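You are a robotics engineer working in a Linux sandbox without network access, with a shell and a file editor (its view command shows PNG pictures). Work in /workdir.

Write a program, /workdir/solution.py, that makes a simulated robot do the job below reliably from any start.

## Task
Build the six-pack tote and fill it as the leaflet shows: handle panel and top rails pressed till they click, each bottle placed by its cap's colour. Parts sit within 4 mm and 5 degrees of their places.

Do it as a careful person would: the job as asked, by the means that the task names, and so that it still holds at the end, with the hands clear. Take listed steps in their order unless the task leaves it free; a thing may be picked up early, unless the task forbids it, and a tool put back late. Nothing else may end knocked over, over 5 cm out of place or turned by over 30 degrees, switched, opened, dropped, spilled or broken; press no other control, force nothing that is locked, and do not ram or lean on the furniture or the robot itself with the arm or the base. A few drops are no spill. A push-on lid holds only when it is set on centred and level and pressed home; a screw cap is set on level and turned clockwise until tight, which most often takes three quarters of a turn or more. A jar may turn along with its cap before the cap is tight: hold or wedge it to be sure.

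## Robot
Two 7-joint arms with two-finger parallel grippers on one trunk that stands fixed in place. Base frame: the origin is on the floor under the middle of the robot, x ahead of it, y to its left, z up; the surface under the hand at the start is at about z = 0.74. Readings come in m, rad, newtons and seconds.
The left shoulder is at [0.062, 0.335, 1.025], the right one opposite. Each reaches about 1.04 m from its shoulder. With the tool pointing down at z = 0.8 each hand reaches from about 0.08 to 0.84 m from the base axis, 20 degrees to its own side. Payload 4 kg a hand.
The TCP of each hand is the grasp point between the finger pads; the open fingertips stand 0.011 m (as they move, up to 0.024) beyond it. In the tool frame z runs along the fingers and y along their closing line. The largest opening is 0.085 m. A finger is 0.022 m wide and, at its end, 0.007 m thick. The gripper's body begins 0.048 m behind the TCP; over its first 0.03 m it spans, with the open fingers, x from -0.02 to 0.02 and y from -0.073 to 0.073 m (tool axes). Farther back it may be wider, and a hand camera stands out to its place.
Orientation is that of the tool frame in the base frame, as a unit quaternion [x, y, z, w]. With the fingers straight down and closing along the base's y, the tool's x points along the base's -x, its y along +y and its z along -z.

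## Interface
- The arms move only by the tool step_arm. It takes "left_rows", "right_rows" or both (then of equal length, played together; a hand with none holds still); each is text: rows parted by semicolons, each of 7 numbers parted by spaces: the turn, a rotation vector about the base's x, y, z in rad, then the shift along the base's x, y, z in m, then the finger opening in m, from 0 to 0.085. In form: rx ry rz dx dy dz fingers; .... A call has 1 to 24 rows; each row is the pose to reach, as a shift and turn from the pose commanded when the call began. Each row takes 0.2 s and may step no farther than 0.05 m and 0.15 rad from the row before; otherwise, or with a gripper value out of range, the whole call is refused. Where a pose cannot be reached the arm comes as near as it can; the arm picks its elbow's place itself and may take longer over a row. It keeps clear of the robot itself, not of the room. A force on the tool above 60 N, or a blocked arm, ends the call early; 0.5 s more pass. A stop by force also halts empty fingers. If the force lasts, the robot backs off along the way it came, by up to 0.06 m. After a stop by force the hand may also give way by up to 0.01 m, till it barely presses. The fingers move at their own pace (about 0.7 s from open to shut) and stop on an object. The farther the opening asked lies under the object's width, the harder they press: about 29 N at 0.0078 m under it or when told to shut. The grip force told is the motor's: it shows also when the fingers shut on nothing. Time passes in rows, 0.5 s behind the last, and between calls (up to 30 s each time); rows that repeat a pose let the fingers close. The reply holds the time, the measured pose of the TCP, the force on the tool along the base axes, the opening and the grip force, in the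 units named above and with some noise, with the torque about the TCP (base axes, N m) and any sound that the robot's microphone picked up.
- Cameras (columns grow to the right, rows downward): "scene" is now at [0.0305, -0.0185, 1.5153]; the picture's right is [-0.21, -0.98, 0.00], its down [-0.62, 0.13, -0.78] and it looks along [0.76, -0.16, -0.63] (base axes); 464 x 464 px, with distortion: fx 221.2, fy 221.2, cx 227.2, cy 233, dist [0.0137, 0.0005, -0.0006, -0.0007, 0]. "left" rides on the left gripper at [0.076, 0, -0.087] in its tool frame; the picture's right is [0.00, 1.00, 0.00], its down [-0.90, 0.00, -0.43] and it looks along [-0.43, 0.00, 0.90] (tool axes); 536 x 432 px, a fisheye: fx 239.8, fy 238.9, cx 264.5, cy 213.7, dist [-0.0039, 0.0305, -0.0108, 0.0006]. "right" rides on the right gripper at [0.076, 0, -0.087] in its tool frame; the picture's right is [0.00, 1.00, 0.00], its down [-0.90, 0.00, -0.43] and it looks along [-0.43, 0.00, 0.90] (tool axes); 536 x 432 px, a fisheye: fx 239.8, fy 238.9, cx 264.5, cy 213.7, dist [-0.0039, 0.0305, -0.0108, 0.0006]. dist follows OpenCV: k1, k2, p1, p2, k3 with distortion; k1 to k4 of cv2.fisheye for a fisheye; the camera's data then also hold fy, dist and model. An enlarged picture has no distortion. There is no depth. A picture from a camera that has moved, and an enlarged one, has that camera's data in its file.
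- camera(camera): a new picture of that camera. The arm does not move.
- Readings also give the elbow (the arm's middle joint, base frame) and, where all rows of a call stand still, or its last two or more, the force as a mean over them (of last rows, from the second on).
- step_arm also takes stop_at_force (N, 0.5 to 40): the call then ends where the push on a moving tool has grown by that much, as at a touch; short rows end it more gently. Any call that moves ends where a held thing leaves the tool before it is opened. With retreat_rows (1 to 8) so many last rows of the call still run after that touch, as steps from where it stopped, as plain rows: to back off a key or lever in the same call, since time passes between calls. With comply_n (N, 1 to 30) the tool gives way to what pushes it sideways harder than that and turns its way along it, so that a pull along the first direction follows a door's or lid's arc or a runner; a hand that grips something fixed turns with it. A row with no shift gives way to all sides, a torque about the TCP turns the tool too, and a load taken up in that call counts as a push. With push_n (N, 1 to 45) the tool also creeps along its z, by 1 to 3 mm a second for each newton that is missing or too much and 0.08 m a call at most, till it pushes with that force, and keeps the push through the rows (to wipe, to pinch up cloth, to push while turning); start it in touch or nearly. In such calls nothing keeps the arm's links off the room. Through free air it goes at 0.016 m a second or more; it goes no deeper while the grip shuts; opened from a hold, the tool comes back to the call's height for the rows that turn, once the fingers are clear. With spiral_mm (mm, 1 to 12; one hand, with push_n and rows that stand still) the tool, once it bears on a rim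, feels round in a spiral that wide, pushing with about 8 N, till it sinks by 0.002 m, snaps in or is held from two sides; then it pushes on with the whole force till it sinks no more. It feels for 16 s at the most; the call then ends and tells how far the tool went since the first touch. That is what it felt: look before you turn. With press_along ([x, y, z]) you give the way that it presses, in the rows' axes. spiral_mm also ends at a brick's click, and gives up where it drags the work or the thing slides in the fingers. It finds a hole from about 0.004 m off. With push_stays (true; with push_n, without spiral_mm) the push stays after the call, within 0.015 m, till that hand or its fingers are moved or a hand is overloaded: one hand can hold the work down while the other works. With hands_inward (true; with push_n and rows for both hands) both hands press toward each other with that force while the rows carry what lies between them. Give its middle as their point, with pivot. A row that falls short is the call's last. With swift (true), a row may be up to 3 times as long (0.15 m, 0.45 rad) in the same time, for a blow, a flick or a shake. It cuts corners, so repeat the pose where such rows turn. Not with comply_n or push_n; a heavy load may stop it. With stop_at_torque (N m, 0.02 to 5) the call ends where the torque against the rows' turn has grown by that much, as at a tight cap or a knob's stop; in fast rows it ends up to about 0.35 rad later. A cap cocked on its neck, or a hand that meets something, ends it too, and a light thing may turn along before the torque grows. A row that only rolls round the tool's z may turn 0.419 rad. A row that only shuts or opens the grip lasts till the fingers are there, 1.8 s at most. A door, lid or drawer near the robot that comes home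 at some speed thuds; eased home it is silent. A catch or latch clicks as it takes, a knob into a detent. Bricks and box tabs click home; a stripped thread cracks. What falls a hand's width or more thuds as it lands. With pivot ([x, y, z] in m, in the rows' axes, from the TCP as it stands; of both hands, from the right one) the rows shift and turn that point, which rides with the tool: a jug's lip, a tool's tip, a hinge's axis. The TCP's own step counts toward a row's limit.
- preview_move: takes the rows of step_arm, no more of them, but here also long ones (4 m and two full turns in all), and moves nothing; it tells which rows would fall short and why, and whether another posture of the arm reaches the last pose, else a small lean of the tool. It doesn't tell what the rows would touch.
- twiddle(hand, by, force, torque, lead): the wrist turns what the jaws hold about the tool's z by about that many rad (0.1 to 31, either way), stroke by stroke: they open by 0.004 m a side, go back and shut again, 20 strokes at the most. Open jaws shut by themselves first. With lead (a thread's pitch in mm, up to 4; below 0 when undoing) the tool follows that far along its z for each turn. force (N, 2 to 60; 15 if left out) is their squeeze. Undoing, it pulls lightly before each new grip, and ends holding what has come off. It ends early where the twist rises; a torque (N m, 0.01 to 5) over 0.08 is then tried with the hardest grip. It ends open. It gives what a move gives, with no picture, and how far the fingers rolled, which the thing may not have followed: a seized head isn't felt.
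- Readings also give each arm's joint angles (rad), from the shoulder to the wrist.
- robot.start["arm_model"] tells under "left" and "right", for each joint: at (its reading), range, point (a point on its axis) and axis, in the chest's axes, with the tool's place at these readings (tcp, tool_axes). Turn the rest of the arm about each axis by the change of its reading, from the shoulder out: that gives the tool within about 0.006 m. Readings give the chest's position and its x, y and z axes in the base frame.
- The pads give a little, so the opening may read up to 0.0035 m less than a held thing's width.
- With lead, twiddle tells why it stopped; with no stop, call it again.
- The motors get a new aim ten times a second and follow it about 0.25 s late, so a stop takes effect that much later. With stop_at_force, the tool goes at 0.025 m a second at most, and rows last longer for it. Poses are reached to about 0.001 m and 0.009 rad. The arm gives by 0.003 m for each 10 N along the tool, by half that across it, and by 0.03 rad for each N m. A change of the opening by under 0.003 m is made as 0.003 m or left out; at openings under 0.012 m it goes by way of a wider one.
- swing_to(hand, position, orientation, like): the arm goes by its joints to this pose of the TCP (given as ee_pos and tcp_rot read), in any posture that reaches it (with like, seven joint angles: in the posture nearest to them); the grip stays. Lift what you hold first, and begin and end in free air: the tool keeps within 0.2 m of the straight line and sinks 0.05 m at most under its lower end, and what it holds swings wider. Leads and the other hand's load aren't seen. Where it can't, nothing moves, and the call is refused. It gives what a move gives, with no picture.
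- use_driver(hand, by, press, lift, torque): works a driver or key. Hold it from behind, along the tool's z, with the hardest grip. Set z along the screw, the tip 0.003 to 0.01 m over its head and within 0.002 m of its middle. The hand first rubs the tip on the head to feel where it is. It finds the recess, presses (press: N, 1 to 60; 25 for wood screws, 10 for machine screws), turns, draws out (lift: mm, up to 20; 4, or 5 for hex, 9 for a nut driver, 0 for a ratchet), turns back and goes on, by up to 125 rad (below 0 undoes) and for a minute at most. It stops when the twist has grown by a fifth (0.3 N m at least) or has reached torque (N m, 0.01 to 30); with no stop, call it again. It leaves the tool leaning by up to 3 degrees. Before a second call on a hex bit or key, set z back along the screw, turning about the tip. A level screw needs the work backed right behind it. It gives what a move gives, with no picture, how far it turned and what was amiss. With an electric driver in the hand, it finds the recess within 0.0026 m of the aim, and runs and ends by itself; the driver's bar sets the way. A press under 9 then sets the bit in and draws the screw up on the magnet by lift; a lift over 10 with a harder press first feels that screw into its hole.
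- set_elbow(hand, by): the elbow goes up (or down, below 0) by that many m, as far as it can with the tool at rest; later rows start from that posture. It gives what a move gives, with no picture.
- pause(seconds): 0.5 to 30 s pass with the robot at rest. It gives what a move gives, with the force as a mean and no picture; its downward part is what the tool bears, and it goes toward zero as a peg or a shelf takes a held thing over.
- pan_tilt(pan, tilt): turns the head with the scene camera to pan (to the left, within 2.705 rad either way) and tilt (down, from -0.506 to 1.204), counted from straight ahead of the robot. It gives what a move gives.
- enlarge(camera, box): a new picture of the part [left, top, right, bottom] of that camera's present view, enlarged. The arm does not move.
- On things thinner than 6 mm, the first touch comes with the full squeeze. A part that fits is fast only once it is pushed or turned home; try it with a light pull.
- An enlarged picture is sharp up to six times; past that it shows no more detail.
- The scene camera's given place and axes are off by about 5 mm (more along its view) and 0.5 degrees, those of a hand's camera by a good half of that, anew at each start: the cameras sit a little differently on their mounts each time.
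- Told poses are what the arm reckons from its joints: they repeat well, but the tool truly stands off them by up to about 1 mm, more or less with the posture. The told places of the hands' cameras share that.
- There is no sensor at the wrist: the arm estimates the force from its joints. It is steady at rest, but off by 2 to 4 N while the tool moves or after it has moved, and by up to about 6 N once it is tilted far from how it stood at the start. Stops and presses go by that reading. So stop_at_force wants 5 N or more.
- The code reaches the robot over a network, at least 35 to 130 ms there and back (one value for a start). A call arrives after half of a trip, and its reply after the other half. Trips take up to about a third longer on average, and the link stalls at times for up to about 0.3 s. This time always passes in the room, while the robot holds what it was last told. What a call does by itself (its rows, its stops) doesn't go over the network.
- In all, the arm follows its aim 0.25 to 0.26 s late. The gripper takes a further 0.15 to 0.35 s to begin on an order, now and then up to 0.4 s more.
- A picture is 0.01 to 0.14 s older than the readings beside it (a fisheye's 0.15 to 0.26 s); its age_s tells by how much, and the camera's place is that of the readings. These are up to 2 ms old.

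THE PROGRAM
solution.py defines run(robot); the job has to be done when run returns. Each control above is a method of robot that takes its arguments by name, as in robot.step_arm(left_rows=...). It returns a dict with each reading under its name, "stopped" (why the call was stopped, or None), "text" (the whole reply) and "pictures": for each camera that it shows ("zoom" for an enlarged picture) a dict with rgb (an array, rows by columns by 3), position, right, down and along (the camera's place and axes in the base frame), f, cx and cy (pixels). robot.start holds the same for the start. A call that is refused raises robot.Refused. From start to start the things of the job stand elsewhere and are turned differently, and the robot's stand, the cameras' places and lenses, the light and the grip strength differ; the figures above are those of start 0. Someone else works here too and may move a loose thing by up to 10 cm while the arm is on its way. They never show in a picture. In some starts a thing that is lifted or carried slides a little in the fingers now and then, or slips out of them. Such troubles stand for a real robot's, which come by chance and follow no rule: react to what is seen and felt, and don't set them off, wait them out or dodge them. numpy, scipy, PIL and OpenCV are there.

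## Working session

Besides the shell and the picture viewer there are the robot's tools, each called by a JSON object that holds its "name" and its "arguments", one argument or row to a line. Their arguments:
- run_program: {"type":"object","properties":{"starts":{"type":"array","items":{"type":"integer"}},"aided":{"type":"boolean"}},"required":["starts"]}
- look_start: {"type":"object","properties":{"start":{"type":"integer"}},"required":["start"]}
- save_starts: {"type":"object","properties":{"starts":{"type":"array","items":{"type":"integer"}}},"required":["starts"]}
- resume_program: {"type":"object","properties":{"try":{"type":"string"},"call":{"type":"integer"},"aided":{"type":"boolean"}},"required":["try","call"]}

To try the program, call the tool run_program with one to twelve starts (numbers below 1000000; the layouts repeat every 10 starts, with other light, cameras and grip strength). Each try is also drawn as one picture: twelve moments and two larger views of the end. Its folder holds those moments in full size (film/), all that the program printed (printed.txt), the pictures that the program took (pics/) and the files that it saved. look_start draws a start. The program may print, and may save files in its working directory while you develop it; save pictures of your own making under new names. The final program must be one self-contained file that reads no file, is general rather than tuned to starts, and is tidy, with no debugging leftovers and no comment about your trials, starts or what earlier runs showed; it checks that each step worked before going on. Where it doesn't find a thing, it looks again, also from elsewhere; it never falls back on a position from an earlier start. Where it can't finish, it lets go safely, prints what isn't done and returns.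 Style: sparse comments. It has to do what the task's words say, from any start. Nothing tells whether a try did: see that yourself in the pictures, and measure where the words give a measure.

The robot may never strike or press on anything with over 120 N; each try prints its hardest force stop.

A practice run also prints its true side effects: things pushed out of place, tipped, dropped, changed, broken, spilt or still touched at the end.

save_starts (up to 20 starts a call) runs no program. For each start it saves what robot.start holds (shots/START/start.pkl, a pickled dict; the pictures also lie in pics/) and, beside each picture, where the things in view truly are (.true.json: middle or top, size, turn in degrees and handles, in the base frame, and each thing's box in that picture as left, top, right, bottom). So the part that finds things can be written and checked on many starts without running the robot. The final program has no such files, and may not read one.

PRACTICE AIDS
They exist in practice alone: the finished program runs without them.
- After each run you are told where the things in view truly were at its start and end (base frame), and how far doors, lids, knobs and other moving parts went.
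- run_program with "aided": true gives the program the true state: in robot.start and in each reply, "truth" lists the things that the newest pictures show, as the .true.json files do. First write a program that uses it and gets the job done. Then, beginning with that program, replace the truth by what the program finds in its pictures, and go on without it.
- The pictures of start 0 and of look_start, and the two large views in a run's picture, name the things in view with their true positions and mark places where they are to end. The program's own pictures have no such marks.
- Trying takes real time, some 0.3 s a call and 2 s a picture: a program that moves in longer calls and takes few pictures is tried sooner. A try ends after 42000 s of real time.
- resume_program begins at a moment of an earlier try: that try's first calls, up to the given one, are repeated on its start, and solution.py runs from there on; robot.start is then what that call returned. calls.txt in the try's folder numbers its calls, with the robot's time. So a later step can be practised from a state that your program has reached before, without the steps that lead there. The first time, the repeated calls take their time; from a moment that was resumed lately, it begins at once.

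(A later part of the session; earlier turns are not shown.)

```bash
cd /workdir; sed -n 1,480p src/h_job.py
```

```text
# ---------------------------------------------------------------- the job

IN_HAND = spread(4, 0.5, 4, 0.4, 3, 0.4)
IN_TOTE = spread(0.6, 0.5, 0.3, 0.4, 0.2, 0.3)
GROOVED = (HANDLE_PANEL, PLAIN, NAMED)
CLICKING = (HANDLE_PANEL, TOP_RAIL)
WOODWORK = ([(END_PANEL, flat(0, END_AT * MM, 0, 180)), (END_PANEL, flat(0, -END_AT * MM, 0))]
            + [(CROSS_DIVIDER, flat(0, side * DIVIDER_AT * MM, 0)) for side in (-1, 1)] + [(HANDLE_PANEL, flat(0, 0, 0, 90))]
            + [(kind, flat(side * SLAT_AT * MM, 0, level * SLAT_HEIGHT * MM, 90))
               for level, kind in enumerate((PLAIN, NAMED, PLAIN)) for side in (1, -1)])
RAILS = [(TOP_RAIL, flat(0, side * (END_AT + 3) * MM, WALL * MM)) for side in (-1, 1)]
CELLS = [flat(x * MM, y * MM, 0) for x in (36, -36) for y in (70, 0, -70)]


def likes(kind, T):
    """The poses in which a part looks the same as at T."""
    yaws = range(0, 360, 15) if kind in BOTTLES.values() else [0] if kind is END_PANEL else [0, 180]
    return [(T @ flat(0, 0, 0, yaw), 0) for yaw in yaws]


def pushed_side(A, B):
    """The side, as a heading in its own frame, from which two fingers push a thing from A to B; None if they cannot."""
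    step = (A - B)[:2, 3]
    against = math.atan2(step[1], step[0]) / DEG
    side = 90 * round((against - yaw_of(A)) / 90) % 360
    steady = np.linalg.norm(step) > 0.08 * abs(wrap(yaw_of(A) - yaw_of(B))) * DEG
    return side if steady and all(abs(wrap(against - yaw_of(T) - side)) < 22 for T in (A, B)) else None


def behind(shape, side):
    """Tool poses, in a flat thing's frame, with the open fingertips just over the table at one of its sides."""
    out, found = turn("z", side)[:, 0], []
    for lean, roll in product((0, 10, 20, 30, *range(35, 57, 3)), (0, 180)):
        corner = out * ((shape.hull @ out).max() + (np.ptp(shape.hull[:, 2]) - 3 * MM) * np.tan(lean * DEG) + 5 * MM)
        corner[2] = shape.hull[:, 2].min() + 3 * MM
        found.append((pose(corner, pointing(side, lean)) @ pose((0.011, 0, -0.011), turn("z", roll)), lean / 100))
    return found


def fingertips_at(point, heading, lean):
    """The tool pose at which the closed fingertips bear on a point from above."""
    return pose(point, pointing(heading, lean)) @ pose((0.011 * (lean > 0), 0, -0.024))


def on_top(point, leans, step=30):
    """Tool poses with the closed fingertips on a point, each with a cost."""
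    return [(fingertips_at(point, heading, lean), lean / 60) for heading, lean in product(range(0, 360, step), leans)]


class Job(Bench):
    def __init__(self, robot):
        super().__init__(robot)
        self.steps, self.setbacks, self.trouble, self.barred = [], 0, None, []

    def loose(self, kind):
        return [t for t in self.things if t.kind is kind and t.seat is None]

    def standing(self, thing):
        return Stage([(thing.T, 0)], self.around(thing), [thing.kind.wide, thing.kind.thickness], 0.03, (0, OUTWARD), thing.away,
                     heavy=thing.round)

    def seated(self, kind, T, obstacles):
        return Stage(likes(kind, T), obstacles, [kind.loose, kind.thickness], (self.over(kind, T, 20) - T)[2, 3])

    def over(self, kind, T, height):
        """The pose above T at which a part is so many mm short of meeting the tote."""
        return raised(T, self.floor.T[2, 3] + kind.entry + height * MM - T[2, 3])

    def plans(self, holds, first, last, arms=None):
        """After setbacks, chance has a say in the grasp, and those that an arm did not get to are left out."""
        holds = [(T, cost + 0.3 * self.setbacks * self.rng.random()) for T, cost in holds]
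        return (plan for plan in plans(arms or self.arms.values(), holds, first, last) if not any(
            arm is plan.arm and np.less(apart(T, plan.start @ plan.grasp), (90, 20)).all() for arm, T in self.barred))

    def choose(self, holds, first, last, arms=None):
        return next(self.plans(holds, first, last, arms), None)

    @property
    def holder(self):
        return next((arm for arm in self.arms.values() if arm.load), None)

    # ------------------------------------------------------------ making room

    def clearance(self, pieces):
        """A function that tells how far points on the table are from these pieces and from its edge."""
        def cells(points):
            return np.clip((np.asarray(points)[..., :2] - (0.2, -1.2)) / 0.003, 0, (399, 799)).round().astype(np.int32)

        free = np.zeros((800, 400), np.uint8)
        cv2.fillConvexPoly(free, cells(self.rim), 1)
        for shape, T in pieces:
            cv2.fillConvexPoly(free, cv2.convexHull(cells(apply(T, shape.hull))), 0)
        distance = cv2.distanceTransform(free, cv2.DIST_L2, 5) * 0.003
        return lambda points: distance[cells(points)[..., 1], cells(points)[..., 0]]

    def work_place(self):
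        """A pose for the floor at which the arms reach all of the tote, and its walls leave room to take the slats."""
        clear = self.clearance(pieces_of(t for t in self.things if t not in self.family(self.floor) and t.kind is not TOP_RAIL))
        left, right = self.arms["left"], self.arms["right"]
        slats = np.reshape([apply(t.T, [(-0.03, 0, 0), (0.03, 0, 0)]) for t in self.loose(PLAIN)], (-1, 2, 3))

        def mark(T):
            way = min(clear(apply(between(self.floor.T, T, s), FLOOR.wires)).min() for s in (0.25, 0.5, 0.75))
            reach = min(left.slack(T @ pose((0, END_AT * MM, 0.125), pointing(0, 0))),
                        right.slack(T @ pose((SLAT_AT * MM, 0, 0.16), pointing(90, 7))))
            beside = (np.abs(apply(inv(T), slats)) - FLOOR.box[-1])[..., :2].max((1, 2)).min(initial=0.06)
            return (3 * min(way, 0.008) + 3 * min(clear(apply(T, FLOOR.wires)).min(), 0.028) + 2 * min(reach, 0.035) + beside
                    - 0.1 * apart(T, self.floor.T)[0] * MM - 0.015 * (pushed_side(self.floor.T, T) is None))

        places = [flat(*place, self.floor.T[2, 3], yaw_of(self.floor.T)) for place in grid(self.floor.T[:3, 3], 0.24, 0.008)
                  if 0.55 < place[0] < 0.72 and abs(place[1] + 0.15) < 0.2]
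        best = max(places, key=mark)
        return best if mark(best) > mark(self.floor.T) + 0.018 else self.floor.T

    def push_plan(self, thing, goals):
        """The best push to one of these goals, with two fingers behind a thing, from the side that suits the first of them."""
        side = pushed_side(thing.T, goals[0][0])
        goals = [(T, cost) for T, cost in goals if pushed_side(thing.T, T) == side]
        return side is not None and self.choose(behind(thing.shape, side), Stage([(thing.T, 0)], self.around(), [WIDE], 0.04),
                                                Stage(goals, self.around(*self.family(thing)), [WIDE], 0.04))

    def draw_plan(self, thing, goals):
        """The best way to take a flat thing to one of these goals, with the fingertips on a rail or hooked in the floor's middle slot."""
        holds = on_top(RAIL_HEIGHT * MM * UP, range(0, 61, 10))
        if thing is self.floor:
            holds = on_top((0, 0.013 * unit(offset(thing.T, goals[0][0])[:2])[1], -2 * MM), (30, 40, 50), 180)
        return self.choose(holds, Stage([(thing.T, 0)], self.around(thing), [0], 0.03),
                           Stage(goals, self.around(*self.family(thing)), [0], 0.03))

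    def draw(self, arm, T, step):
        """Presses the closed fingertips on a thing at T and takes it along over the table."""
        arm.move(raised(T, -0.006), speed=0.003, stop_at_force=6)
        arm.move(arm.aim, arm.aim, shifted(arm.aim, step), speed=0.005, push_n=7, press_along=[0, 0, -1])
        arm.move(raised(arm.aim, 0.05), speed=0.01)
        arm.resync()

    def push(self, thing, plan):
        """Slides a flat thing over the table, with two fingers behind it or the closed ones on top."""
        arm, stopped = plan.arm, None
        self.approach(thing, plan)
        T = thing.T @ plan.grasp
        arm.move(raised(T, 0.025))
        if plan.widths[0]:
            stopped = arm.move(T, speed=0.004, stop_at_force=6) or arm.move(
                plan.goal @ pose(-5 * MM * unit(plan.grasp[:3, 3] * (1, 1, 0))) @ plan.grasp, speed=0.005, stop_at_force=25)
            arm.move(raised(arm.aim, 0.045), speed=0.015)
        else:
            self.draw(arm, T, (plan.goal - thing.T)[:3, 3] * (1, 1, 0))
        put(self.family(thing), thing.T if stopped else plan.goal)
        self.find(thing)
        note("pushed", thing.name, bool(plan.widths[0]), T, plan.goal, thing.T)

    def relay(self, thing, holds, spots, onward):
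        """A plan that sets a thing down at one of these spots, from which there is a plan onward."""
        here, table = self.standing(thing), Stage([], self.around(thing), [thing.kind.loose], 0.03)
        for _ in range(24 if self.choose(holds, here, anywhere()) else 0):
            then = onward(spots[:200])
            if not then:
                spots = spots[200:]
                continue
            table.poses = likes(thing.kind, then.start)
            plan = self.choose(holds, here, table)
            if plan:
                return plan
            spots = [(T, cost) for T, cost in spots if apart(T, then.start)[0] > 30 or apart(T, then.start)[1] > 10 and not thing.round]

    def bring_near(self, bottle, last):
        """Moves a bottle to where a hand can take it by its neck to the last stage; tells whether it did."""
        def onward(spots):
            turned = [(T, cost) for spot, cost in spots for T, _ in likes(bottle.kind, spot)]
            return self.choose([(then.grasp, 0)], Stage(turned, others, [bottle.kind.wide], 0.03, heavy=True), anywhere(), [then.arm])

        holds, others = [hold for hold in grasps(bottle.kind) if by_neck(hold[0])], self.around(bottle)
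        then, places = self.choose(holds, anywhere(), last), self.top[::7, :2]
        spots = [(flat(*place, self.height), 2 * np.linalg.norm(place - bottle.T[:2, 3]) - 20 * min(room, 0.09))
                 for place, room in zip(places, self.clearance(others[:-1])(places)) if room > 0.05]
        plan = then and self.relay(bottle, holds, sorted(spots, key=lambda spot: spot[1]), onward)
        if plan:
            note("RELAY", bottle.name, plan.arm.name, plan.cost, plan.start, plan.goal, then.arm.name, then.cost)
            self.take(bottle, plan)
            self.put_down(plan.arm, plan.goal)
        return bool(plan)

    def stow(self, rail, floor, keep_free):
        """Brings a rail to a free place from which it can later be put on the tote at this floor pose."""
        for dearest in 4 * [1.5] + 2 * [np.inf]:
            self.lay_rails()
            if self.rail_ready(rail, floor, keep_free, dearest):
                return
        raise Trouble("a top rail does not come within reach")

    def rail_ready(self, rail, floor, keep_free, dearest):
        """Tells whether a rail lies well enough; if not, moves it one step on."""
        others = [t for t in self.things if t not in (rail, *self.family(self.floor))]
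        clear, open_now = self.clearance(pieces_of(others) + keep_free), self.clearance(self.around(rail)[:-1])
        line = np.outer(np.linspace(-0.08, 0.08, 9), (1, 0, 0))
        later = (self.around(rail, self.floor, *(t for t in others if t.base)) + [(FLOOR, floor)]
                 + [(kind.shape, floor @ seat) for kind, seat in WOODWORK])
        last = self.seated(TOP_RAIL, floor @ RAILS[0][1], later)

        def onward(spots):
            first = Stage(spots, later + [(RAIL, floor @ seat) for _, seat in RAILS], [TOP_RAIL.wide], 0.03)
            return next(plans(self.arms.values(), grasps(TOP_RAIL), first, last), None)

        def slide_in(spots, planner):
            least = min(open_now(apply(rail.T, line)).min() - 3 * MM, 0.02)
            goals = [(T, 8 * min(np.linalg.norm(apply(T, line[2:-2]) - arm.shoulder, axis=1).min() for arm in self.arms.values()))
                     for T in spots if apart(T, rail.T)[0] > 30
                     and all(open_now(apply(between(rail.T, T, s), line)).min() > least for s in (0.25, 0.5, 0.75))]
            return goals and planner(rail, sorted(goals, key=lambda goal: goal[1])[:150])

        plan = clear(apply(rail.T, line)).min() > 0.022 and onward([(rail.T, 0)])
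        if plan and plan.cost < dearest:
            return True
        places, spots = grid(rail.T[:3, 3], 0.4, 0.016), []
        for angle in range(-90, 90, 10):
            R = flat(0, 0, self.height, yaw_of(rail.T) + angle)
            rooms = clear(places[:, None] + apply(R, line)[:, :2]).min(1)
            spots += [(shifted(R, (*place, 0)), 2 * np.linalg.norm(place - rail.T[:2, 3]) + 20 * max(0.045 - room, 0) + abs(angle) / 200)
                      for place, room in zip(places, rooms) if room > 0.025 and place[0] < 0.88]
        spots.sort(key=lambda spot: spot[1])
        carry = self.relay(rail, grasps(TOP_RAIL), [(T, cost) for T, cost in spots if apart(T, rail.T)[0] > 40], onward)
        then = carry and onward([(carry.goal, 0)])
        if plan and not (then and then.cost < plan.cost - 0.15):
            return True
        slide = (not carry or carry.cost > 2) and slide_in([T for T, _ in spots if pushed_side(rail.T, T) in (90, 270)], self.push_plan)
        if not (slide or carry):
            slide = slide_in([T for T, _ in spots if apart(T, rail.T)[1] < 2], self.draw_plan)
        if slide:
            self.push(rail, slide)
        elif carry:
            self.take(rail, carry)
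            self.put_down(carry.arm, carry.goal)
        else:
            raise Trouble("no hand gets at a top rail")
        return False

    def make_room(self):
        """Draws the floor and the rails to where the arms can work on them."""
        for _ in range(4):
            self.lay_rails()
            goal = self.work_place()
            note("work place", goal)
            if apart(goal, self.floor.T)[0] < 13:
                break
            swept = [(FLOOR, between(self.floor.T, goal, s)) for s in np.linspace(0, 1, 5)]
            for rail in self.loose(TOP_RAIL):
                if gap(rail.placed(), swept) < 0.012:
                    self.stow(rail, goal, swept)
            plan = self.push_plan(self.floor, [(goal, 0)]) or self.draw_plan(self.floor, [(goal, 0)])
            if not plan:
                raise Trouble("the floor is out of reach")
            self.push(self.floor, plan)
        else:
            raise Trouble("the floor does not slide")
        for rail in self.loose(TOP_RAIL):
            self.stow(rail, self.floor.T, self.floor.placed())

    # ------------------------------------------------------------ taking and putting

    def approach(self, thing, plan):
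        """Brings the hand up to a thing and measures it from there."""
        arm, before = plan.arm, thing.T
        self.park(self.other(arm))
        arm.grip(plan.widths[0])
        try:
            self.travel(arm, thing.away(thing.T @ plan.grasp, 0.045))
            if arm.flipped:
                self.park(arm)
                raise Trouble(f"the {arm.name} arm has flipped over")
        except Trouble:
            if thing.fallen:
                self.barred.append((arm, thing.T @ plan.grasp))
            raise
        family = self.family(thing)
        views = [self.eyes.look(arm.name), self.eyes.look("scene", together(family).corners(), 0.02)]
        if thing.fallen:
            found = alone = self.match(thing, views, [thing.T @ flip for flip in thing.shape.unlike])
            self.settle(thing, views)
        else:
            found = self.measure(family, views)
            alone = self.measure([thing], views, IN_RACK, (3, 1.2)) if thing.base else found
        note("approach", thing.name, found, alone, offset(before, thing.T) / spread(1, 1, 1, 1, 1, 1))
        if not found and thing.fallen or thing.base and found > 0.6 and alone < 0.5:
            self.lose(thing)
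        elif min(found, alone) < 0.5:
            self.find(thing)
        elif max(apart(before @ plan.grasp, thing.T @ plan.grasp)) < 12:
            return
        raise Trouble(f"the {thing.name} was not where it had been")

    def close_on(self, thing, plan):
        arm, T = plan.arm, thing.T @ plan.grasp
        arm.move(thing.away(T, 0.04))
        blocked = arm.move(T, speed=0.005, stop_at_force=8) and apart(arm.T, T)[0] > 2.5
        if blocked or not arm.seize(thing, plan.grasp, plan.widths[1]):
            note("no grip", blocked, arm.width / MM)
            if blocked and thing.fallen:
                self.barred.append((arm, T))
            arm.grip(plan.widths[0])
            arm.move(thing.away(T, 0.045), speed=0.01)
            raise Trouble(f"the fingers did not close on the {thing.name}")
        note("took", arm.width / MM, arm.squeeze, offset(T, arm.T) / spread(1, 1, 1, 1, 1, 1))

    def take(self, thing, plan):
        arm = plan.arm
        self.approach(thing, plan)
        self.close_on(thing, plan)
        thing.base, thing.bound, thing.origin = None, None, thing.T
        if thing.round:
            self.draw_near(arm)
        self.lift(arm)

    def lift(self, arm):
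        thing = arm.load
        for _ in range(6):
            rise = next((h for h in np.arange(0.03, 0.2, 0.005) if gap(thing.placed(raised(thing.T, h)), self.around(thing)) > 0.013), 0.03)
            arm.move(raised(arm.aim, rise), speed=0.008, **({"stop_at_force": 20} if thing.fallen else {}))
            if not thing.fallen or self.gauge(arm):
                break

    def draw_near(self, arm):
        """Brings a far bottle in just over the table, as the shoulder hardly lifts it at full stretch."""
        start = T = raised(arm.aim, 6 * MM)
        step, others = 5 * MM * unit((arm.shoulder - T[:3, 3]) * (1, 1, 0)), self.around(arm.load)[:-1]
        while arm.stretch(T) > 0.62 and gap(arm.pieces(T) + arm.load.placed(T @ arm.hold), others) > 0.015:
            T = shifted(T, step)
        if T is not start:
            arm.move(start, T, speed=0.003)
            note("near", (T - start)[:3, 3] / MM, apart(arm.T, T))

    def swung(self, holder, angles):
        """The poses of a held part that has turned between the fingers."""
        return [tilted(holder.T, (0, 0, 0.017), angle) @ holder.hold for angle in angles]

    def slid(self, holder, view):
        """Guesses of how a held part sits after it has slid and turned between the fingers."""
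        thing = holder.load
        if thing.round:
            return [T @ pose(by * UP) for T in self.swung(holder, range(-44, 45, 4)) for by in (-0.014, -0.005, 0.005, 0.014)]
        poses = [shifted(T, holder.T[:3, :3] @ (x, 0, z)) for T in self.swung(holder, range(-180, 180, 6))
                 for x, z in grid(np.array([0, 0.01]), 0.04, 0.008)]
        poses = [T for T in poses if thing.shape.holds(apply(inv(T) @ holder.T, PAD[::2] + (0, holder.width / 2 - 2 * MM, 0))).any()]
        order = np.argsort(-coverage(thing.shape, [Clues(view, thing.shape.colour, self.around(thing))], poses)) if poses else []
        return self.swung(holder, range(-90, 91, 9)) + [poses[i] for i in order[:24:2]]

    def gauge(self, holder):
        """Measures how a part sits in the fingers; tells whether that is as it was thought."""
        thing, before = holder.load, holder.load.T
        views = [self.eyes.look("scene", thing.corners(), 0.05)]
        views += [self.eyes.look(name) for name, arm in self.arms.items() if not arm.resting]
        if self.match(thing, views, [thing.T @ flip for flip in thing.shape.unlike]) < 0.75:
            if not self.match(thing, views, [thing.T] + self.slid(holder, views[0])):
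                raise Trouble(f"the {thing.name} is not seen in the hand")
        if thing.kind is NAMED and thing.fallen:
            self.read_name(thing, views)
        holder.hold = inv(holder.T) @ thing.T
        note("gauge", offset(before, thing.T) / spread(1, 1, 1, 1, 1, 1))
        return np.linalg.norm(apply(before - thing.T, thing.shape.hull), axis=1).max() < 0.01

    def slipped(self, arm):
        """Keeps a part that still hangs in the fingers after a slip; else takes the hand off it."""
        thing, grasp, arm.load = arm.load, inv(arm.hold), None
        thing.bound, thing.fallen = None, True
        if abs(arm.grip(0) - arm.held_width) < (7 if thing.round else 3) * MM:
            arm.load, arm.held_width = thing, arm.width
            if thing.round:
                arm.hold = arm.hold @ pose(-0.015 * UP)
                thing.T = arm.T @ arm.hold
            with suppress(Trouble):
                self.gauge(arm)
                if gap(thing.placed(), self.around(thing)) > 8 * MM or not thing.round and self.regrip(arm, grasp):
                    return
            if thing.round:
                return
            arm.load = None
        self.lose(thing)
        arm.grip(min(arm.width + 0.012, WIDE))
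        arm.move(raised(arm.aim, 0.05), speed=0.01)

    def regrip(self, arm, grasp):
        """Slides the fingers back to their place on a part that has landed between them, and lifts it; tells whether they did."""
        thing, width = arm.load, arm.held_width
        T = arm.aim @ pose((inv(arm.T) @ thing.T @ grasp)[:3, 3] * (1, 0, 1))
        if apart(T, arm.aim)[0] > 45 or gap(hand_at(T, width + 6 * MM), self.around(thing)) < 2 * MM:
            return False
        arm.load = None
        arm.grip(width + 6 * MM)
        arm.move(T, speed=0.004, stop_at_force=6)
        if arm.seize(thing, grasp, width):
            note("REGRIP")
            self.lift(arm)
        return bool(arm.load)

    def release(self, arm):
        thing, arm.load = arm.load, None
        arm.grip(min(arm.held_width + thing.kind.loose - thing.kind.thickness + MM, WIDE))
        arm.move(raised(arm.aim, 0.045), speed=0.01)

    def put_down(self, arm, T):
        thing = arm.load
        if max(apart(raised(T, (thing.T - T)[2, 3]), thing.T)) > 2.5:
            self.travel(arm, raised(T, 0.03 if thing.round else 0.025) @ inv(arm.hold), 0.025)
        arm.carry(raised(T, -0.015 if thing.round else -MM), speed=0.003, stop_at_force=6)
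        self.release(arm)
        if not (thing.round or thing.kind is TOP_RAIL and T[2, 2] > 0.99):
            return self.lose(thing)
        thing.T, thing.fallen = flat(*thing.T[:2, 3], self.height, yaw_of(thing.T)), False
        if self.measure([thing], [self.eyes.look(arm.name)]) < 0.5:
            self.find(thing)

    def free_spots(self, thing, turns, width):
        """A stage of places on the bare table where a thing can be set down, turned in one of these ways."""
        clear, spots = self.clearance(self.around(thing)[:-1]), []
        for R in turns:
            corners = np.vstack([apply(pose(R=R) @ T, shape.wires[::4]) for shape, T in thing.pieces])
            middle = np.r_[corners[:, :2].mean(0), corners[:, 2].min()]
            places = np.vstack([self.top[::7], thing.T[:3, 3] + middle]) * (1, 1, 0) + self.height * UP - middle
            spots += [(pose(place, R), (20 if thing.round else 1) * np.linalg.norm((place - thing.T[:3, 3])[:2]) - 20 * min(room, 0.05))
                      for place, room in zip(places, clear(places[:, None] + corners).min(1)) if room > 0.015 and place[0] < 0.85]
        return Stage(sorted(spots, key=lambda spot: spot[1])[:120], self.around(thing), [min(width + 0.012, WIDE), width], 0.03)

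    def set_aside(self, arm):
        """Puts what a hand holds down on the bare table."""
        thing = arm.load
        level = flat(0, 0, 0, yaw_of(thing.T)) if thing.T[2, 2] > 0.95 or thing.round else thing.T
        spots = self.free_spots(thing, [turn("z", yaw) @ level[:3, :3] for yaw in (0, -30, 30, -60, 60)], arm.held_width)
        plan = self.choose([(inv(arm.hold), 0)], anywhere(), spots, [arm])
        if not plan:
            raise Trouble(f"there is no room to put the {thing.name} down")
        self.put_down(arm, plan.goal)

    # ------------------------------------------------------------ getting fallen parts back

    def pickings(self, thing, poses):
        """Ways to take a part, at one of these poses, by whatever edges offer."""
        return merge(*(self.plans(holds, Stage(poses, self.around(thing), [min(width + 0.012, WIDE), width], 0.045, away=thing.away), anywhere())
                       for width, holds in pinches(thing.kind).items()), key=lambda plan: plan.cost)

    def meeting(self, thing, holder, grasp, width, last):
        """Where and how the other hand can take a part over; it has a goal if that grasp suits the last stage."""
        def beside(grasp, width, *widths):
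            return anywhere(hand_at(grasp, width) + hand_at(backed(grasp, 0.04), width), widths, 4 * MM)

        taker, kind, eye = self.other(holder), thing.kind, self.eyes.place("scene")[:3, 3]
        first, final = beside(grasp, min(width + 0.012, WIDE), kind.wide + 0.006, kind.thickness), self.choose(grasps(kind), anywhere(), last)
        stages = [(last, 0), (beside(final.grasp, kind.wide + 0.006, kind.wide), 3), (anywhere(), 4)] if final else []
        for stage, extra in stages:
            tried = []
            for plan in islice(self.plans(pinches(kind)[kind.thickness] if extra else grasps(kind), first, stage, [taker]), 60):
                if all(apart(plan.grasp, other)[1] > 12 for other in tried) and len(tried) < 8:
                    tried.append(plan.grasp)
                    found = midair([(holder, grasp), (taker, plan.grasp)], thing, self.around(thing), self.height, eye)
                    if found:
                        return plan._replace(cost=plan.cost + found[0] + extra, start=found[1], goal=None if extra else plan.goal)

    def hand_over(self, holder, last):
        """Passes a part from hand to hand till one holds it by its top edge, fit for the last stage."""
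        thing = holder.load
        thing.fallen = True
        if thing.round:
            return self.go_on(holder, last)
        for _ in range(8):
            plan = self.meeting(thing, holder, inv(holder.hold), holder.held_width, last)
            if not plan:
                self.set_aside(holder)
                break
            taker = plan.arm
            note("MEET", holder.name, plan.cost, plan.start, plan.start @ inv(holder.hold), plan.start @ plan.grasp, plan.goal is not None)
            self.park(taker)
            taker.grip(plan.widths[0])
            self.travel(holder, plan.start @ inv(holder.hold), 0.025)
            if not self.gauge(holder):
                continue
            self.travel(taker, backed(thing.T @ plan.grasp, 0.06))
            if not self.gauge(holder):
                continue
            self.close_on(thing, plan)
            holder.load = None
            holder.grip(min(holder.held_width + 0.012, WIDE))
```

```bash
cd /workdir; sed -n 481,1025p src/h_job.py | head -c 29500
```

```text
            holder.move(backed(holder.aim, 0.06), speed=0.008)
            self.park(holder)
            holder = taker
            if self.gauge(holder) and plan.goal is not None:
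                thing.bound, thing.fallen = inv(self.floor.T) @ plan.goal, False
                return
        raise Trouble(f"the {thing.name} does not pass from hand to hand")

    def go_on(self, arm, last):
        """Goes on with a bottle that has slid in the fingers if it is close to the tote; else sets it down to take it afresh."""
        bottle = arm.load
        close = self.clearance(self.floor.placed())(bottle.T[:3, 3]) < 0.04 and bottle.T[2, 3] > self.floor.T[2, 3] - 5 * MM
        plan = close and self.choose([(inv(arm.hold), 0)], anywhere(), last, [arm])
        if not plan:
            self.set_aside(arm)
            raise Trouble(f"the {bottle.name} keeps sliding")
        bottle.bound, bottle.fallen = inv(self.floor.T) @ plan.goal, False

    def slides(self, thing, tries):
        """Steps along the table that would give a fallen part more room, the best first; long ones after short ones have failed."""
        known, points = self.around(thing), apply(thing.T, thing.shape.skin[0])
        relief, middle, face = Relief(known, self.height), points.mean(0), thing.T[:3, 1] * np.sign(thing.T[2, 1])
        level = levelled(thing.T, thing.shape.skin[0].mean(0)) if face[2] > 0.75 else thing.T
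        clear = self.clearance([(shape, T) for shape, T in known if apply(T, shape.hull)[:, 2].max() > points[:, 2].min() + 3 * MM])
        lying, goals = apply(level, thing.shape.skin[0]), []
        for heading in math.atan2(face[1], face[0]) / DEG + (np.arange(0, 360, 15) if face[2] > 0.75 else np.r_[80:101:5, 260:281:5]):
            way = turn("z", heading)[:, 0]
            for distance in np.arange(0.03, min(leeway(np.vstack([points, apply(thing.T, thing.shape.wires)]), way, known), 0.19), 0.015):
                step = distance * way
                if not self.on_table([middle + step], 0.07)[0] and step[0] < 0:
                    break
                cost = (3 - 4 * tries) * distance - 20 * min(clear(lying + step).min(), 0.06) + 8 * max((middle + step)[0] - 0.66, 0)
                rise = relief.rise((lying + step)[None])[0] * (face[2] > 0.75)
                goals.append((shifted(level, step + rise * UP), cost))
        goals = sorted(goals, key=lambda goal: goal[1])[:max(len(goals) // 2, 30):len(goals) // 60 + 1]
        for T in chain((plan.start for plan in islice(self.pickings(thing, goals), 8)), (T for T, _ in goals)):
            yield (T - level)[:3, 3] * (1, 1, 0)

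    def drag(self, thing, tries):
        """Slides a fallen part to where there is room to take it, with the closed fingertips on top of it or behind it."""
        points, normals = apply(thing.T, thing.shape.skin[0]), unit(thing.shape.skin[1]) @ thing.T[:3, :3].T
        wires, middle, back, tried = apply(thing.T, thing.shape.wires), points.mean(0), inv(thing.T), []
        tops = points[(normals[:, 2] > 0.85) & (np.ptp(wires[:, 2]) < 0.045)]
        tops = tops[np.argsort(np.linalg.norm((tops - middle)[:, :2], axis=1))[:25:3]]
        pressed = [(back @ T, cost + 20 * np.linalg.norm((point - middle)[:2])) for point in tops for T, cost in on_top(point, (0, 15, 30, 45))]

        def from_behind(way):
            across = np.cross(way, UP)
            heights = {max(middle[2] - depth * MM, wires[:, 2].min() + least * MM) for depth, least in ((0, 3.5), (14, 2), (28, 2))}
            for aside, height in product(np.arange(-3, 4) * 0.007, heights):
                met = wires[(np.abs((wires - middle) @ across - aside) < 0.009) & (wires[:, 2] > height + MM)]
                tip = middle + (((met - middle) @ way).min(initial=0) - 0.02) * way + aside * across
                for heading, lean in product(range(0, 360, 45), (0, 8, 16, 28, 40)) if len(met) else ():
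                    tip[2] = height + 0.011 * math.sin(lean * DEG)
                    T = backed(pose(tip, pointing(math.atan2(way[1], way[0]) / DEG + heading, lean)), 0.024)
                    if gap(hand_at(shifted(T, 0.025 * way), 0)[:1], thing.placed(), 0) < -2 * MM:
                        yield back @ T, lean / 60 + 30 * abs(aside) + 1.5 * (height > min(heights))

        def stroke(holds, step, obstacles):
            ends = Stage([(thing.T, 0)], obstacles, [0], 0.045), Stage([(shifted(thing.T, step), 0)], self.around(thing), [0], 0.045)
            return next((plan for plan in islice(self.plans(holds, *ends), 20) if all(
                gap(hand_at(shifted(thing.T, s * step) @ plan.grasp, 0), self.around(thing)) > MM for s in np.linspace(0, 1, 12))), None)

        for step in self.slides(thing, tries):
            if len(tried) < 12 and all(np.linalg.norm(step - other) > 0.01 for other in tried):
                tried.append(step)
        strokes = chain(((stroke(from_behind(unit(step)), step + 0.01 * unit(step), self.around()), step, False) for step in tried),
                        ((stroke(pressed, step, self.around(thing)), step, True) for step in tried))
        plan, step, pressing = next((option for option in strokes if option[0]), (None,) * 3)
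        if not plan:
            raise Trouble(f"the {thing.name} lies where no hand gets at it")
        note("DRAG", plan.arm.name, bool(pressing), step / MM, thing.T @ plan.grasp)
        self.approach(thing, plan)
        arm, T = plan.arm, thing.T @ plan.grasp
        arm.move(raised(T, 0.012), speed=0.005, stop_at_force=8)
        if pressing:
            self.draw(arm, T, step)
        else:
            arm.move(T, speed=0.003, stop_at_force=6)
            arm.move(shifted(arm.aim, step + 0.01 * unit(step)), speed=0.005, stop_at_force=12)
            arm.move(shifted(arm.aim, -0.005 * unit(step)), raised(arm.aim, 0.06), speed=0.01)
        thing.origin, thing.T = thing.T, shifted(thing.T, step)
        self.lose(thing)

    def stand_up(self, bottle):
        """Raises a bottle that has fallen over by its neck, with its foot on the table."""
        known, axis = self.around(bottle), bottle.T[:3, 2]
        relief, hinge = Relief(known, self.height), unit(np.cross(axis, UP))

        def way(step):
            for share in np.linspace(0, 1, 10)[1:]:
                turned = Rotation.from_rotvec(share * math.acos(axis[2]) * hinge).as_matrix()
                T = pose(bottle.T[:3, 3] + share * step, turned @ bottle.T[:3, :3])
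                yield raised(T, relief.rise(apply(T, bottle.shape.wires)[None])[0] + 2 * MM)

        clear, steps = self.clearance(known[:-1]), np.c_[grid(np.zeros(2), 0.18, 0.03), np.zeros(169)]
        steps = [step for step in steps if clear(bottle.T[:3, 3] + step) > 0.045 and step @ axis >= 2 * abs(step @ hinge)]
        for step in sorted(steps, key=lambda step: np.linalg.norm(step) + 3 * max(bottle.T[0, 3] + step[0] - 0.75, 0))[:12]:
            poses = list(way(step))
            upright = Stage([(poses[-1], 0)], known, [bottle.kind.wide], 0.03)
            for plan in islice(self.plans(grasps(bottle.kind), self.standing(bottle), upright), 12):
                if all(plan.arm.slack(T @ plan.grasp) > 0 and gap(hand_at(T @ plan.grasp, 0.03), known) > 2 * MM for T in poses):
                    note("STAND", plan.arm.name, plan.cost, step / MM, bottle.T @ plan.grasp)
                    self.approach(bottle, plan)
                    self.close_on(bottle, plan)
                    plan.arm.carry(*[between(bottle.T @ inv(plan.start), np.eye(4), s) @ T for s, T in zip(np.linspace(0, 1, 9), poses)], speed=0.012)
                    plan.arm.carry(raised(poses[-1], -3 * MM), speed=0.003, stop_at_force=6)
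                    self.release(plan.arm)
                    bottle.origin = bottle.T
                    return self.lose(bottle)
        raise Trouble(f"the {bottle.name} lies where no hand gets at it")

    def pass_on(self, thing, last):
        """Takes a part by any edge and hands it over till its grip suits the last stage; tells whether there was a way."""
        options = []
        for plan in islice(self.pickings(thing, [(thing.T, 0)]), 80):
            if len(options) < 6 and all(plan.arm is not other.arm or apart(plan.grasp, other.grasp)[1] > 25
                                        or apart(plan.grasp, other.grasp)[0] > 40 for _, other in options):
                then = self.meeting(thing, plan.arm, plan.grasp, plan.widths[1], last)
                options.append((plan.cost + (then.cost if then else 99), plan))
        note("options", np.array([cost for cost, _ in options]))
        cost, plan = min(options, key=lambda option: option[0], default=(99, None))
        if cost < 90:
            note("PICK", plan.arm.name, plan.cost, plan.widths[1] / MM, thing.T @ plan.grasp)
            self.take(thing, plan)
            self.hand_over(plan.arm, last)
        return cost < 90

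    def retrieve(self, thing, last):
        """Gets a fallen part back into a hand, held by its top edge, fit for the last stage."""
        for tries in range(4):
            self.review()
            if thing.round and thing.T[2, 2] < 0.9:
                self.stand_up(thing)
                continue
            plan = self.choose(grasps(thing.kind), self.standing(thing), last)
            if plan:
                note("DIRECT", plan.arm.name, plan.cost)
                bound = inv(self.floor.T) @ plan.goal
                self.take(thing, plan)
                if max(apart(inv(plan.arm.hold), plan.grasp)) < 8:
                    thing.bound, thing.fallen = bound, False
                    return
                return self.hand_over(plan.arm, last)
            if thing.round:
                plan = self.choose(grasps(thing.kind), self.standing(thing), anywhere())
                if not plan:
                    break
                self.take(thing, plan)
                self.set_aside(plan.arm)
                continue
            if self.pass_on(thing, last):
                return
            self.drag(thing, tries)
        raise Trouble(f"the {thing.name} cannot be taken up again")

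    def lay_rails(self):
        """Sees that the hands are empty and that the loose rails lie flat on the table."""
        if self.holder:
            self.set_aside(self.holder)
        self.review()
        for rail in self.loose(TOP_RAIL):
            if rail.fallen:
                self.retrieve(rail, self.free_spots(rail, [turn("z", yaw) for yaw in range(0, 360, 30)], TOP_RAIL.thickness))
                self.put_down(self.holder, self.floor.T @ rail.bound)

    # ------------------------------------------------------------ fitting parts

    def place_of(self, kind, seat):
        """The pose of a seat, going by the end panels where they hold the part."""
        T = self.floor.T @ seat
        ends = {t.seat[1, 3] > 0: t.T @ inv(t.seat) for t in self.things if t.kind is END_PANEL and t.seat is not None}
        if kind is TOP_RAIL:
            return ends[seat[1, 3] > 0] @ seat
        if kind in GROOVED:
            a, b = (apply(ends[side > 0], (seat[0, 3], side * END_AT * MM, WALL * MM)) for side in (-1, 1))
            along = (b - a) * np.sign(seat[1, 0])
            return flat(*(a + b)[:2] / 2, T[2, 3], np.arctan2(along[1], along[0]) / DEG)
        return T

    def watch(self, holder, goal):
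        """Brings the other hand's camera to where it best sees the held part meet the tote."""
        arm, held = self.other(holder), holder.load
        marks = self.marks(held, goal)
        holder_eye = self.eyes.place(holder.name)[:3, 3]
        things = pieces_of(self.things) + holder.pieces()
        seen = [~hidden(holder_eye, points, things, -0.7 * MM) for points in marks]
        standing = self.around() + holder.pieces() + holder.pieces(goal @ inv(holder.hold))
        options = []
        for target, heading, lean, distance in product([p.mean(0) for p in marks[::2]], range(0, 360, 20), (20, 35, 50, 65, 78), (0.1, 0.16)):
            T = pose(target, pointing(heading, lean)) @ pose((-0.03, 0, -distance))
            if arm.slack(T) > 0.02 and not arm.swivel(T):
                camera = T @ self.eyes.riding[arm.name]
                mark = 0
                for points, known in zip(marks, seen):
                    sight = unit(points - camera[:3, 3])
                    fresh = np.linalg.norm(np.cross(sight, unit(points - holder_eye)), axis=1)
                    shown = ~hidden(camera[:3, 3], points, things + hand_at(T, arm.width)[:1], -0.7 * MM) & (sight @ camera[:3, 2] > 0.7)
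                    mark += np.sqrt(np.sum(shown * np.where(known, fresh, 1.3) / np.linalg.norm(points - camera[:3, 3], axis=1)))
                options.append((mark - abs(arm.twist(T)) / 40, T))
        tries = 0
        for _, T in sorted(options, key=lambda option: -option[0]):
            if gap(arm.pieces(T), standing, 0.035) > 0.03 and tries < 8:
                tries += 1
                if route(arm, T, self.around() + holder.pieces()):
                    note("watch", T)
                    try:
                        return self.travel(arm, T)
                    except Trouble:
                        self.park(arm)

    def marks(self, held, goal):
        """Points of the held part, and of the tote, round each end of the edge that goes in first."""
        own, tote = (np.vstack([apply(T, shape.wires) for shape, T in pieces])
                     for pieces in (held.placed(), pieces_of(self.family(self.floor))))
        half, marks = held.shape.hull[:, 0].max(), []
        for side in (-1, 1):
            spot = apply(self.over(held.kind, goal, 0), (side * half, 0, 0))
            for points in (own, tote):
                marks.append(points[np.argsort(np.linalg.norm(points - spot, axis=1))[:40:2]])
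        return marks

    def sight(self, thing, goal, reach, holder=None):
        """Measures the tote and a part over or in it, in the same pictures."""
        tote = [t for t in self.family(self.floor) if t is not thing]
        marks = np.vstack(self.marks(thing, goal))
        views = [self.eyes.look("scene", np.vstack([thing.corners(), together(tote).corners()]))]
        for name, arm in self.arms.items():
            if not arm.resting:
                eye = self.eyes.place(name)[:3, 3]
                shown = marks[~hidden(eye, marks, pieces_of(self.things) + hand_at(arm.T, arm.width)[:1], -0.7 * MM)]
                views.append(self.eyes.look(name, shown if reach < 5 and len(shown) > 8 else None, 0.02))
        doubt = spread(3, 3, 3, 2, 2, 0.001) if thing.round else IN_HAND if holder else spread(1.5, 1.5, 2, 1, 1, 1)
        for again in (False, True):
            grip = pose(inv(thing.T)[:3] @ holder.T[:, 3]) if holder else np.eye(4)
            body = Body([(shape, inv(grip) @ T) for shape, T in thing.pieces], thing.T @ grip, doubt)
            whole = together(tote, ON_TABLE * 0.5)
            fit(views, [whole, body], self.around(thing, *tote), (reach, 2, 1.2), CAMERA_DOUBT)
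            note("sight", whole.support, whole.seen, body.support, body.seen, offset(self.floor.T, whole.T) / spread(1, 1, 1, 1, 1, 1),
                 offset(thing.T @ grip, body.T) / spread(1, 1, 1, 1, 1, 1))
            if body.support > 0.78 or whole.support < 0.55 or thing.round or again:
                break
            self.match(thing, views, [thing.T] + (self.swung(holder, range(-33, 34, 6)) if holder else [
                raised(tilted(thing.T, (0, 0, 0), pitch), height) for pitch, height in product((-9, -4, 0, 4, 9), (0.012, 0.03))]))
        if min(whole.support, body.support) < 0.5:
            return False
        put(tote, whole.T)
        ends = [t for t in tote if t.kind is END_PANEL]
        if holder and thing.kind in GROOVED + (TOP_RAIL,):
            bodies = [Body(END, self.floor.T @ t.seat, IN_TOTE) for t in ends]
            fit(views, bodies + [body], self.around(thing, *ends), (2, 1.2))
            for end, fitted in zip(ends, bodies):
                end.T = fitted.T
        thing.T = body.T @ inv(grip)
        if holder:
            holder.hold = inv(holder.T) @ thing.T
        return True

    def arrive(self, arm, T):
        """Brings the load down to a pose, again and again till it is there exactly."""
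        foot = arm.load.shape.hull
        foot = foot[foot[:, 2] < foot[:, 2].min() + MM]
        for _ in range(4):
            arm.carry(shifted(T, 7 * MM * UP), T, T, speed=0.004)
            miss = np.abs(apply(T, foot) - apply(arm.load.T, foot))[:, :2].max()
            if miss < 0.35 * MM:
                break

    def off_seat(self, thing, T):
        """How far the corners of a part, or a bottle's middle, are off their places: sideways, and the highest."""
        corners = thing.shape.ball[0][None] if thing.round else thing.shape.hull
        misses = apply(thing.T, corners) - apply(T, corners)
        return np.linalg.norm(misses[:, :2], axis=1).max(), misses[:, 2].max()

    def thread(self, arm, seat, shake):
        """Sets a slat or the handle panel into the grooves, one end after the other; tells whether both are in."""
        thing = arm.load
        side = np.sign(apply(inv(thing.T), self.eyes.place(arm.name)[:3, 3])[0] - inv(arm.hold)[0, 3])
        corner = np.array([side * 107.5 * MM, 0, 0])

        def at(height, inward, tilt):
            T = self.over(thing.kind, self.place_of(thing.kind, seat), height)
            return tilted(T @ pose((-side * inward * MM, 0, 0)), corner, side * tilt)

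        self.arrive(arm, at(3, 1.5, 2.6))
        if not self.sight(thing, self.place_of(thing.kind, seat), 2, arm):
            return False
        self.arrive(arm, at(2, 1.5, 2.6))
        sway = np.array([0, 1, 0, -1] * 3) * shake
        first_end = [at(0.5 - 0.4 * i, 1.5, 2.6) @ pose((0, s, 0)) for i, s in enumerate(sway)]
        second_end = [tilted(at(-4.5, -1.3, 1.3 - 0.11 * i), corner, s / 0.215 / DEG, "z") for i, s in enumerate(sway)]
        if not arm.carry(*first_end, at(-4.5, 1.5, 2.6), stop_at_force=8):
            arm.carry(at(-4.5, -1.3, 2.6), at(-4.5, -1.3, 1.5), *second_end, at(-5, -1, 0), speed=0.003, stop_at_force=10)
        note("thread", offset(at(0, 0, 0), thing.T) / spread(1, 1, 1, 1, 1, 1))
        return self.sight(thing, self.place_of(thing.kind, seat), 8, arm) and self.off_seat(thing, at(-2, 0, 0))[1] < 0

    def aim_at(self, arm, seat):
        """Brings a part that goes in straight to just over its seat; tells whether it was seen there."""
        kind = arm.load.kind
        self.arrive(arm, self.over(kind, self.place_of(kind, seat), 4))
        seen = self.sight(arm.load, self.place_of(kind, seat), 2, arm)
        if seen:
            self.arrive(arm, self.over(kind, self.place_of(kind, seat), 3))
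        return seen

    def insert(self, arm, seat):
        thing, kind = arm.load, arm.load.kind

        def over(height):
            return self.over(kind, self.place_of(kind, seat), height)

        aside = 0.012 * thing.round * np.sign(seat[0, 3]) * self.floor.T[:3, 0]
        self.travel(arm, shifted(over(20), aside) @ inv(arm.hold), 0.03)
        self.watch(arm, self.place_of(kind, seat))
        for attempt in range(5):
            goal, shake = self.place_of(kind, seat), min(attempt, 2) * 0.7 * MM
            if not self.sight(thing, goal, 12, arm):
                self.find(self.floor)
                if not self.gauge(arm):
                    thing.bound = None
                raise Trouble(f"the {kind.name} is not seen over the tote")
            if not attempt:
                stood = self.floor.T
            room = gap(hand_at(self.floor.T @ seat @ inv(arm.hold), arm.width), self.around(thing))
            note("room", room / MM, apart(stood, self.floor.T)[0])
            if room < -MM or apart(stood, self.floor.T)[0] > 10:
                thing.bound = None
                raise Trouble(f"the {kind.name} needs another grip")
            if self.thread(arm, seat, shake) if kind in GROOVED else self.aim_at(arm, seat):
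                goal = self.place_of(kind, seat)
                feel = [over(0.5 - 0.15 * i) @ pose(shake * about(2, 0.9 * i)[:, 0]) for i in range(18)]
                arm.carry(*feel if shake and kind not in GROOVED else (), raised(goal, -MM), speed=0.004, stop_at_force=10)
                note("down", offset(goal, thing.T) / spread(1, 1, 1, 1, 1, 1), arm.force)
                if self.sight(thing, goal, 8, arm):
                    sideways, high = self.off_seat(thing, self.place_of(kind, seat))
                    note("seat", sideways / MM, high / MM)
                    if sideways < 3 * MM and high < (7 if kind in CLICKING else 3.2) * MM or self.hangs(thing, goal):
                        return
            arm.move(raised(arm.aim, (over(14) - thing.T)[2, 3]), speed=0.008)
        raise Trouble(f"the {kind.name} does not go in")

    def hangs(self, thing, T):
        """Whether a slat is well inside both grooves, and only has to go farther down."""
        corners = apply(inv(T) @ thing.T, thing.shape.hull) - thing.shape.hull
        return (thing.kind in (PLAIN, NAMED) and np.abs(corners[:, 1]).max() < 2.5 * MM and np.abs(corners[:, 0]).max() < 8 * MM
                and (T[2, 3] - self.floor.T[2, 3]) + corners[:, 2].max() < (WALL - 8) * MM)

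    def touch(self, thing, along):
        """Brings the closed fingertips just over a place on a part's top edge; tells the arm and the pose at which they touch."""
        holds = [(fingertips_at((along + aside, 0, thing.kind.top), heading, lean), lean / 20 + 20 * abs(aside))
                 for heading, lean, aside in product(range(0, 360, 90), (0, 8, 16, 24), (0, -0.012, 0.012))]
        plan = self.choose(holds, Stage([(thing.T, 0)], self.around(thing), [0], 0.03), anywhere())
        if not plan:
            raise Trouble(f"no hand gets at the {thing.name}")
        arm = plan.arm
        self.park(self.other(arm))
        arm.grip(0)
        self.travel(arm, raised(thing.T @ plan.grasp, 0.03))
        self.check(thing)
        arm.move(raised(thing.T @ plan.grasp, 0.012), speed=0.005)
        return arm, thing.T @ plan.grasp

    def tamp(self, thing):
        """Pushes down the higher end of a part that has stuck short of its seat."""
        seat, half = self.floor.T @ thing.seat, thing.shape.hull[:, 0].max()
        along = 0.65 * half * np.sign(thing.T[2, 0]) * (abs(thing.T[2, 0]) > 0.01)
        arm, touch = self.touch(thing, along)
        high = (apply(thing.T, (along, 0, 0)) - seat[:3, 3])[2]
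        arm.move(raised(touch, -high - 4 * MM), speed=0.003, stop_at_force=14 + 4 * min(self.setbacks, 4))
        note("tamped", along, high / MM, (arm.T - touch)[:3, 3] / MM)
        thing.T = between(thing.T, seat, np.clip((touch - arm.T)[2, 3] / max(high, MM), 0, 1))
        arm.move(raised(touch, 0.03), speed=0.01)

    def press(self, thing):
        """Presses a part home till it clicks."""
        self.review()
        arm, touch = self.touch(thing, (0, 0.03, -0.03)[self.setbacks % 3])
        force = arm.force
        arm.move(raised(touch, -0.008), speed=0.002, stop_at_force=6)
        for _ in range(14):
            stopped = arm.move(raised(arm.aim, -4 * MM), speed=0.002)
            if self.clicks() or stopped or (arm.force - force)[2] > 50 or (touch - arm.T)[2, 3] > 0.014:
                break
        note("pressed", (arm.T - touch)[:3, 3] / MM, arm.force - force, self.clicks())
        arm.move(raised(touch, 0.04), speed=0.01)
        if not self.clicks():
            raise Trouble(f"the {thing.name} does not click")

    def clicks(self):
        return sum("snap" in sound or "click" in sound for arm in self.arms.values() for sound in arm.heard)

    def check(self, thing):
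        """Tells whether a part is down in its seat; one that is not even in line with it counts as fallen."""
        if not self.sight(thing, self.floor.T @ thing.seat, 5):
            self.find(self.floor)
            if not self.sight(thing, self.floor.T @ thing.seat, 8):
                self.lose(thing)
                raise Trouble(f"the {thing.name} is not in its place")
        seat = self.floor.T @ thing.seat
        sideways, high = self.off_seat(thing, seat)
        note("CHECK", thing.name, offset(seat, thing.T) / spread(1, 1, 1, 1, 1, 1))
        if sideways < 4.5 * MM and high < (7 if thing.kind in CLICKING and not self.clicks() else 3.5) * MM:
            thing.T = seat
            return True
        if not self.hangs(thing, seat) and (sideways > 6 * MM or high > 9 * MM):
            thing.base, thing.seat, thing.fallen = None, None, True
            raise Trouble(f"the {thing.name} does not sit in its place")
        return False

    def fetch(self, kind, last, relays=2):
        """Picks up a part of this kind in a grip that suits its seat."""
        self.review()
        for thing in self.loose(kind):
            if thing.fallen:
                return self.retrieve(thing, last())
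        stage = last()
        options = [(self.choose(grasps(kind), self.standing(thing), stage), thing) for thing in self.loose(kind)]
        plan, thing = min((pair for pair in options if pair[0]), key=lambda pair: pair[0].cost, default=(None, None))
        if kind in BOTTLES.values() and relays and not (plan and by_neck(plan.grasp)):
            if any(self.bring_near(bottle, stage) for bottle in sorted(self.loose(kind), key=lambda bottle: bottle.T[0, 3])):
                return self.fetch(kind, last, relays - 1)
        if not plan:
            if self.setbacks and any(self.pass_on(thing, stage) for thing in self.loose(kind) if not thing.round):
                return
            self.make_room()
            raise Trouble(f"no {kind.name} can be brought to its place")
        note("PLAN", kind.name, plan.arm.name, plan.cost, plan.start @ plan.grasp, plan.goal @ plan.grasp)
        bound = inv(self.floor.T) @ plan.goal
        self.take(thing, plan)
        thing.bound = bound

    def sitting(self, seat):
        return next((t for t in self.things if t.seat is not None and apart(t.seat, seat)[0] < 1), None)

    def missing(self):
        return [(kind, seat) for kind, seat in self.steps if not (self.sitting(seat) and self.sitting(seat).fitted)]

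    def fit_next(self):
        """Takes the next part to its seat, going on from wherever an earlier attempt ended."""
        def last():
            return self.seated(kind, self.floor.T @ seat, self.around(*(t for t in self.loose(kind) if t.fallen), self.holder and self.holder.load))

        kind, seat = self.missing()[0]
        if not self.sitting(seat):
            if self.holder and self.holder.load.kind is not kind:
                self.set_aside(self.holder)
            if not self.holder:
                self.fetch(kind, last)
            elif self.setbacks % 3 == 2:
                self.holder.load.bound = None
            if self.holder.load.bound is None:
                self.hand_over(self.holder, last())
            arm, thing = self.holder, self.holder.load
            for each in self.arms.values():
                each.heard = []
            self.insert(arm, thing.bound)
            self.release(arm)
            thing.base, thing.seat = self.floor, thing.bound
        thing = self.sitting(seat)
        if not self.check(thing):
            self.tamp(thing)
        elif kind in CLICKING and not self.clicks():
            self.press(thing)
        else:
            thing.fitted = True
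            return
        if not self.check(thing):
            raise Trouble(f"the {thing.name} is not down in its seat")
        thing.fitted = kind not in CLICKING or self.clicks() > 0

    def inspect(self):
        """With the hands clear, looks from all sides whether the rails and the bottles have stayed in their places."""
        self.park_free()
        self.find(self.floor)
        tote = self.family(self.floor)
        views = [self.eyes.look("scene", together(tote).corners())]
        for arm in self.arms.values():
            with suppress(Trouble):
                self.peer(arm, raised(self.floor.T, 0.1)[:3, 3], -70 * arm.side, 40, 0.26)
                views.append(self.eyes.look(arm.name))
            self.park(arm)
        self.measure(tote, views)
        for thing in tote:
            if thing.round or thing.kind is TOP_RAIL:
                body = Body(thing.pieces, thing.T, spread(2, 2, 2, 1, 1, 0.001 if thing.round else 1))
                fit(views, [body], self.around(thing), (6, 2, 1.2), spacing=4)
                note("final", thing.name, body.support, body.seen, offset(thing.T, body.T) / spread(1, 1, 1, 1, 1, 1))
                if body.seen > 60 and (body.support < 0.35 or body.support > 0.7 and apart(body.T, thing.T)[0] > 4):
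                    thing.fitted = False

    def persist(self, step):
        """Tries a step again for as long as that makes sense."""
        for self.setbacks in range(16):
            if self.setbacks % 8 == 0:
                self.barred = []
            try:
                if isinstance(self.trouble, Slipped):
                    arm, self.trouble = self.trouble.arm, None
                    self.slipped(arm)
                return step()
            except (Trouble, self.robot.Refused) as trouble:
                note("AGAIN", trouble)
                self.trouble = trouble
        raise self.trouble

    def prepare(self):
        self.persist(self.survey)
        colours = self.persist(self.read_leaflet)
        self.steps = WOODWORK + RAILS + [(BOTTLES[colours[i]], CELLS[i]) for i in (1, 0, 2, 4, 3, 5)]
      
```

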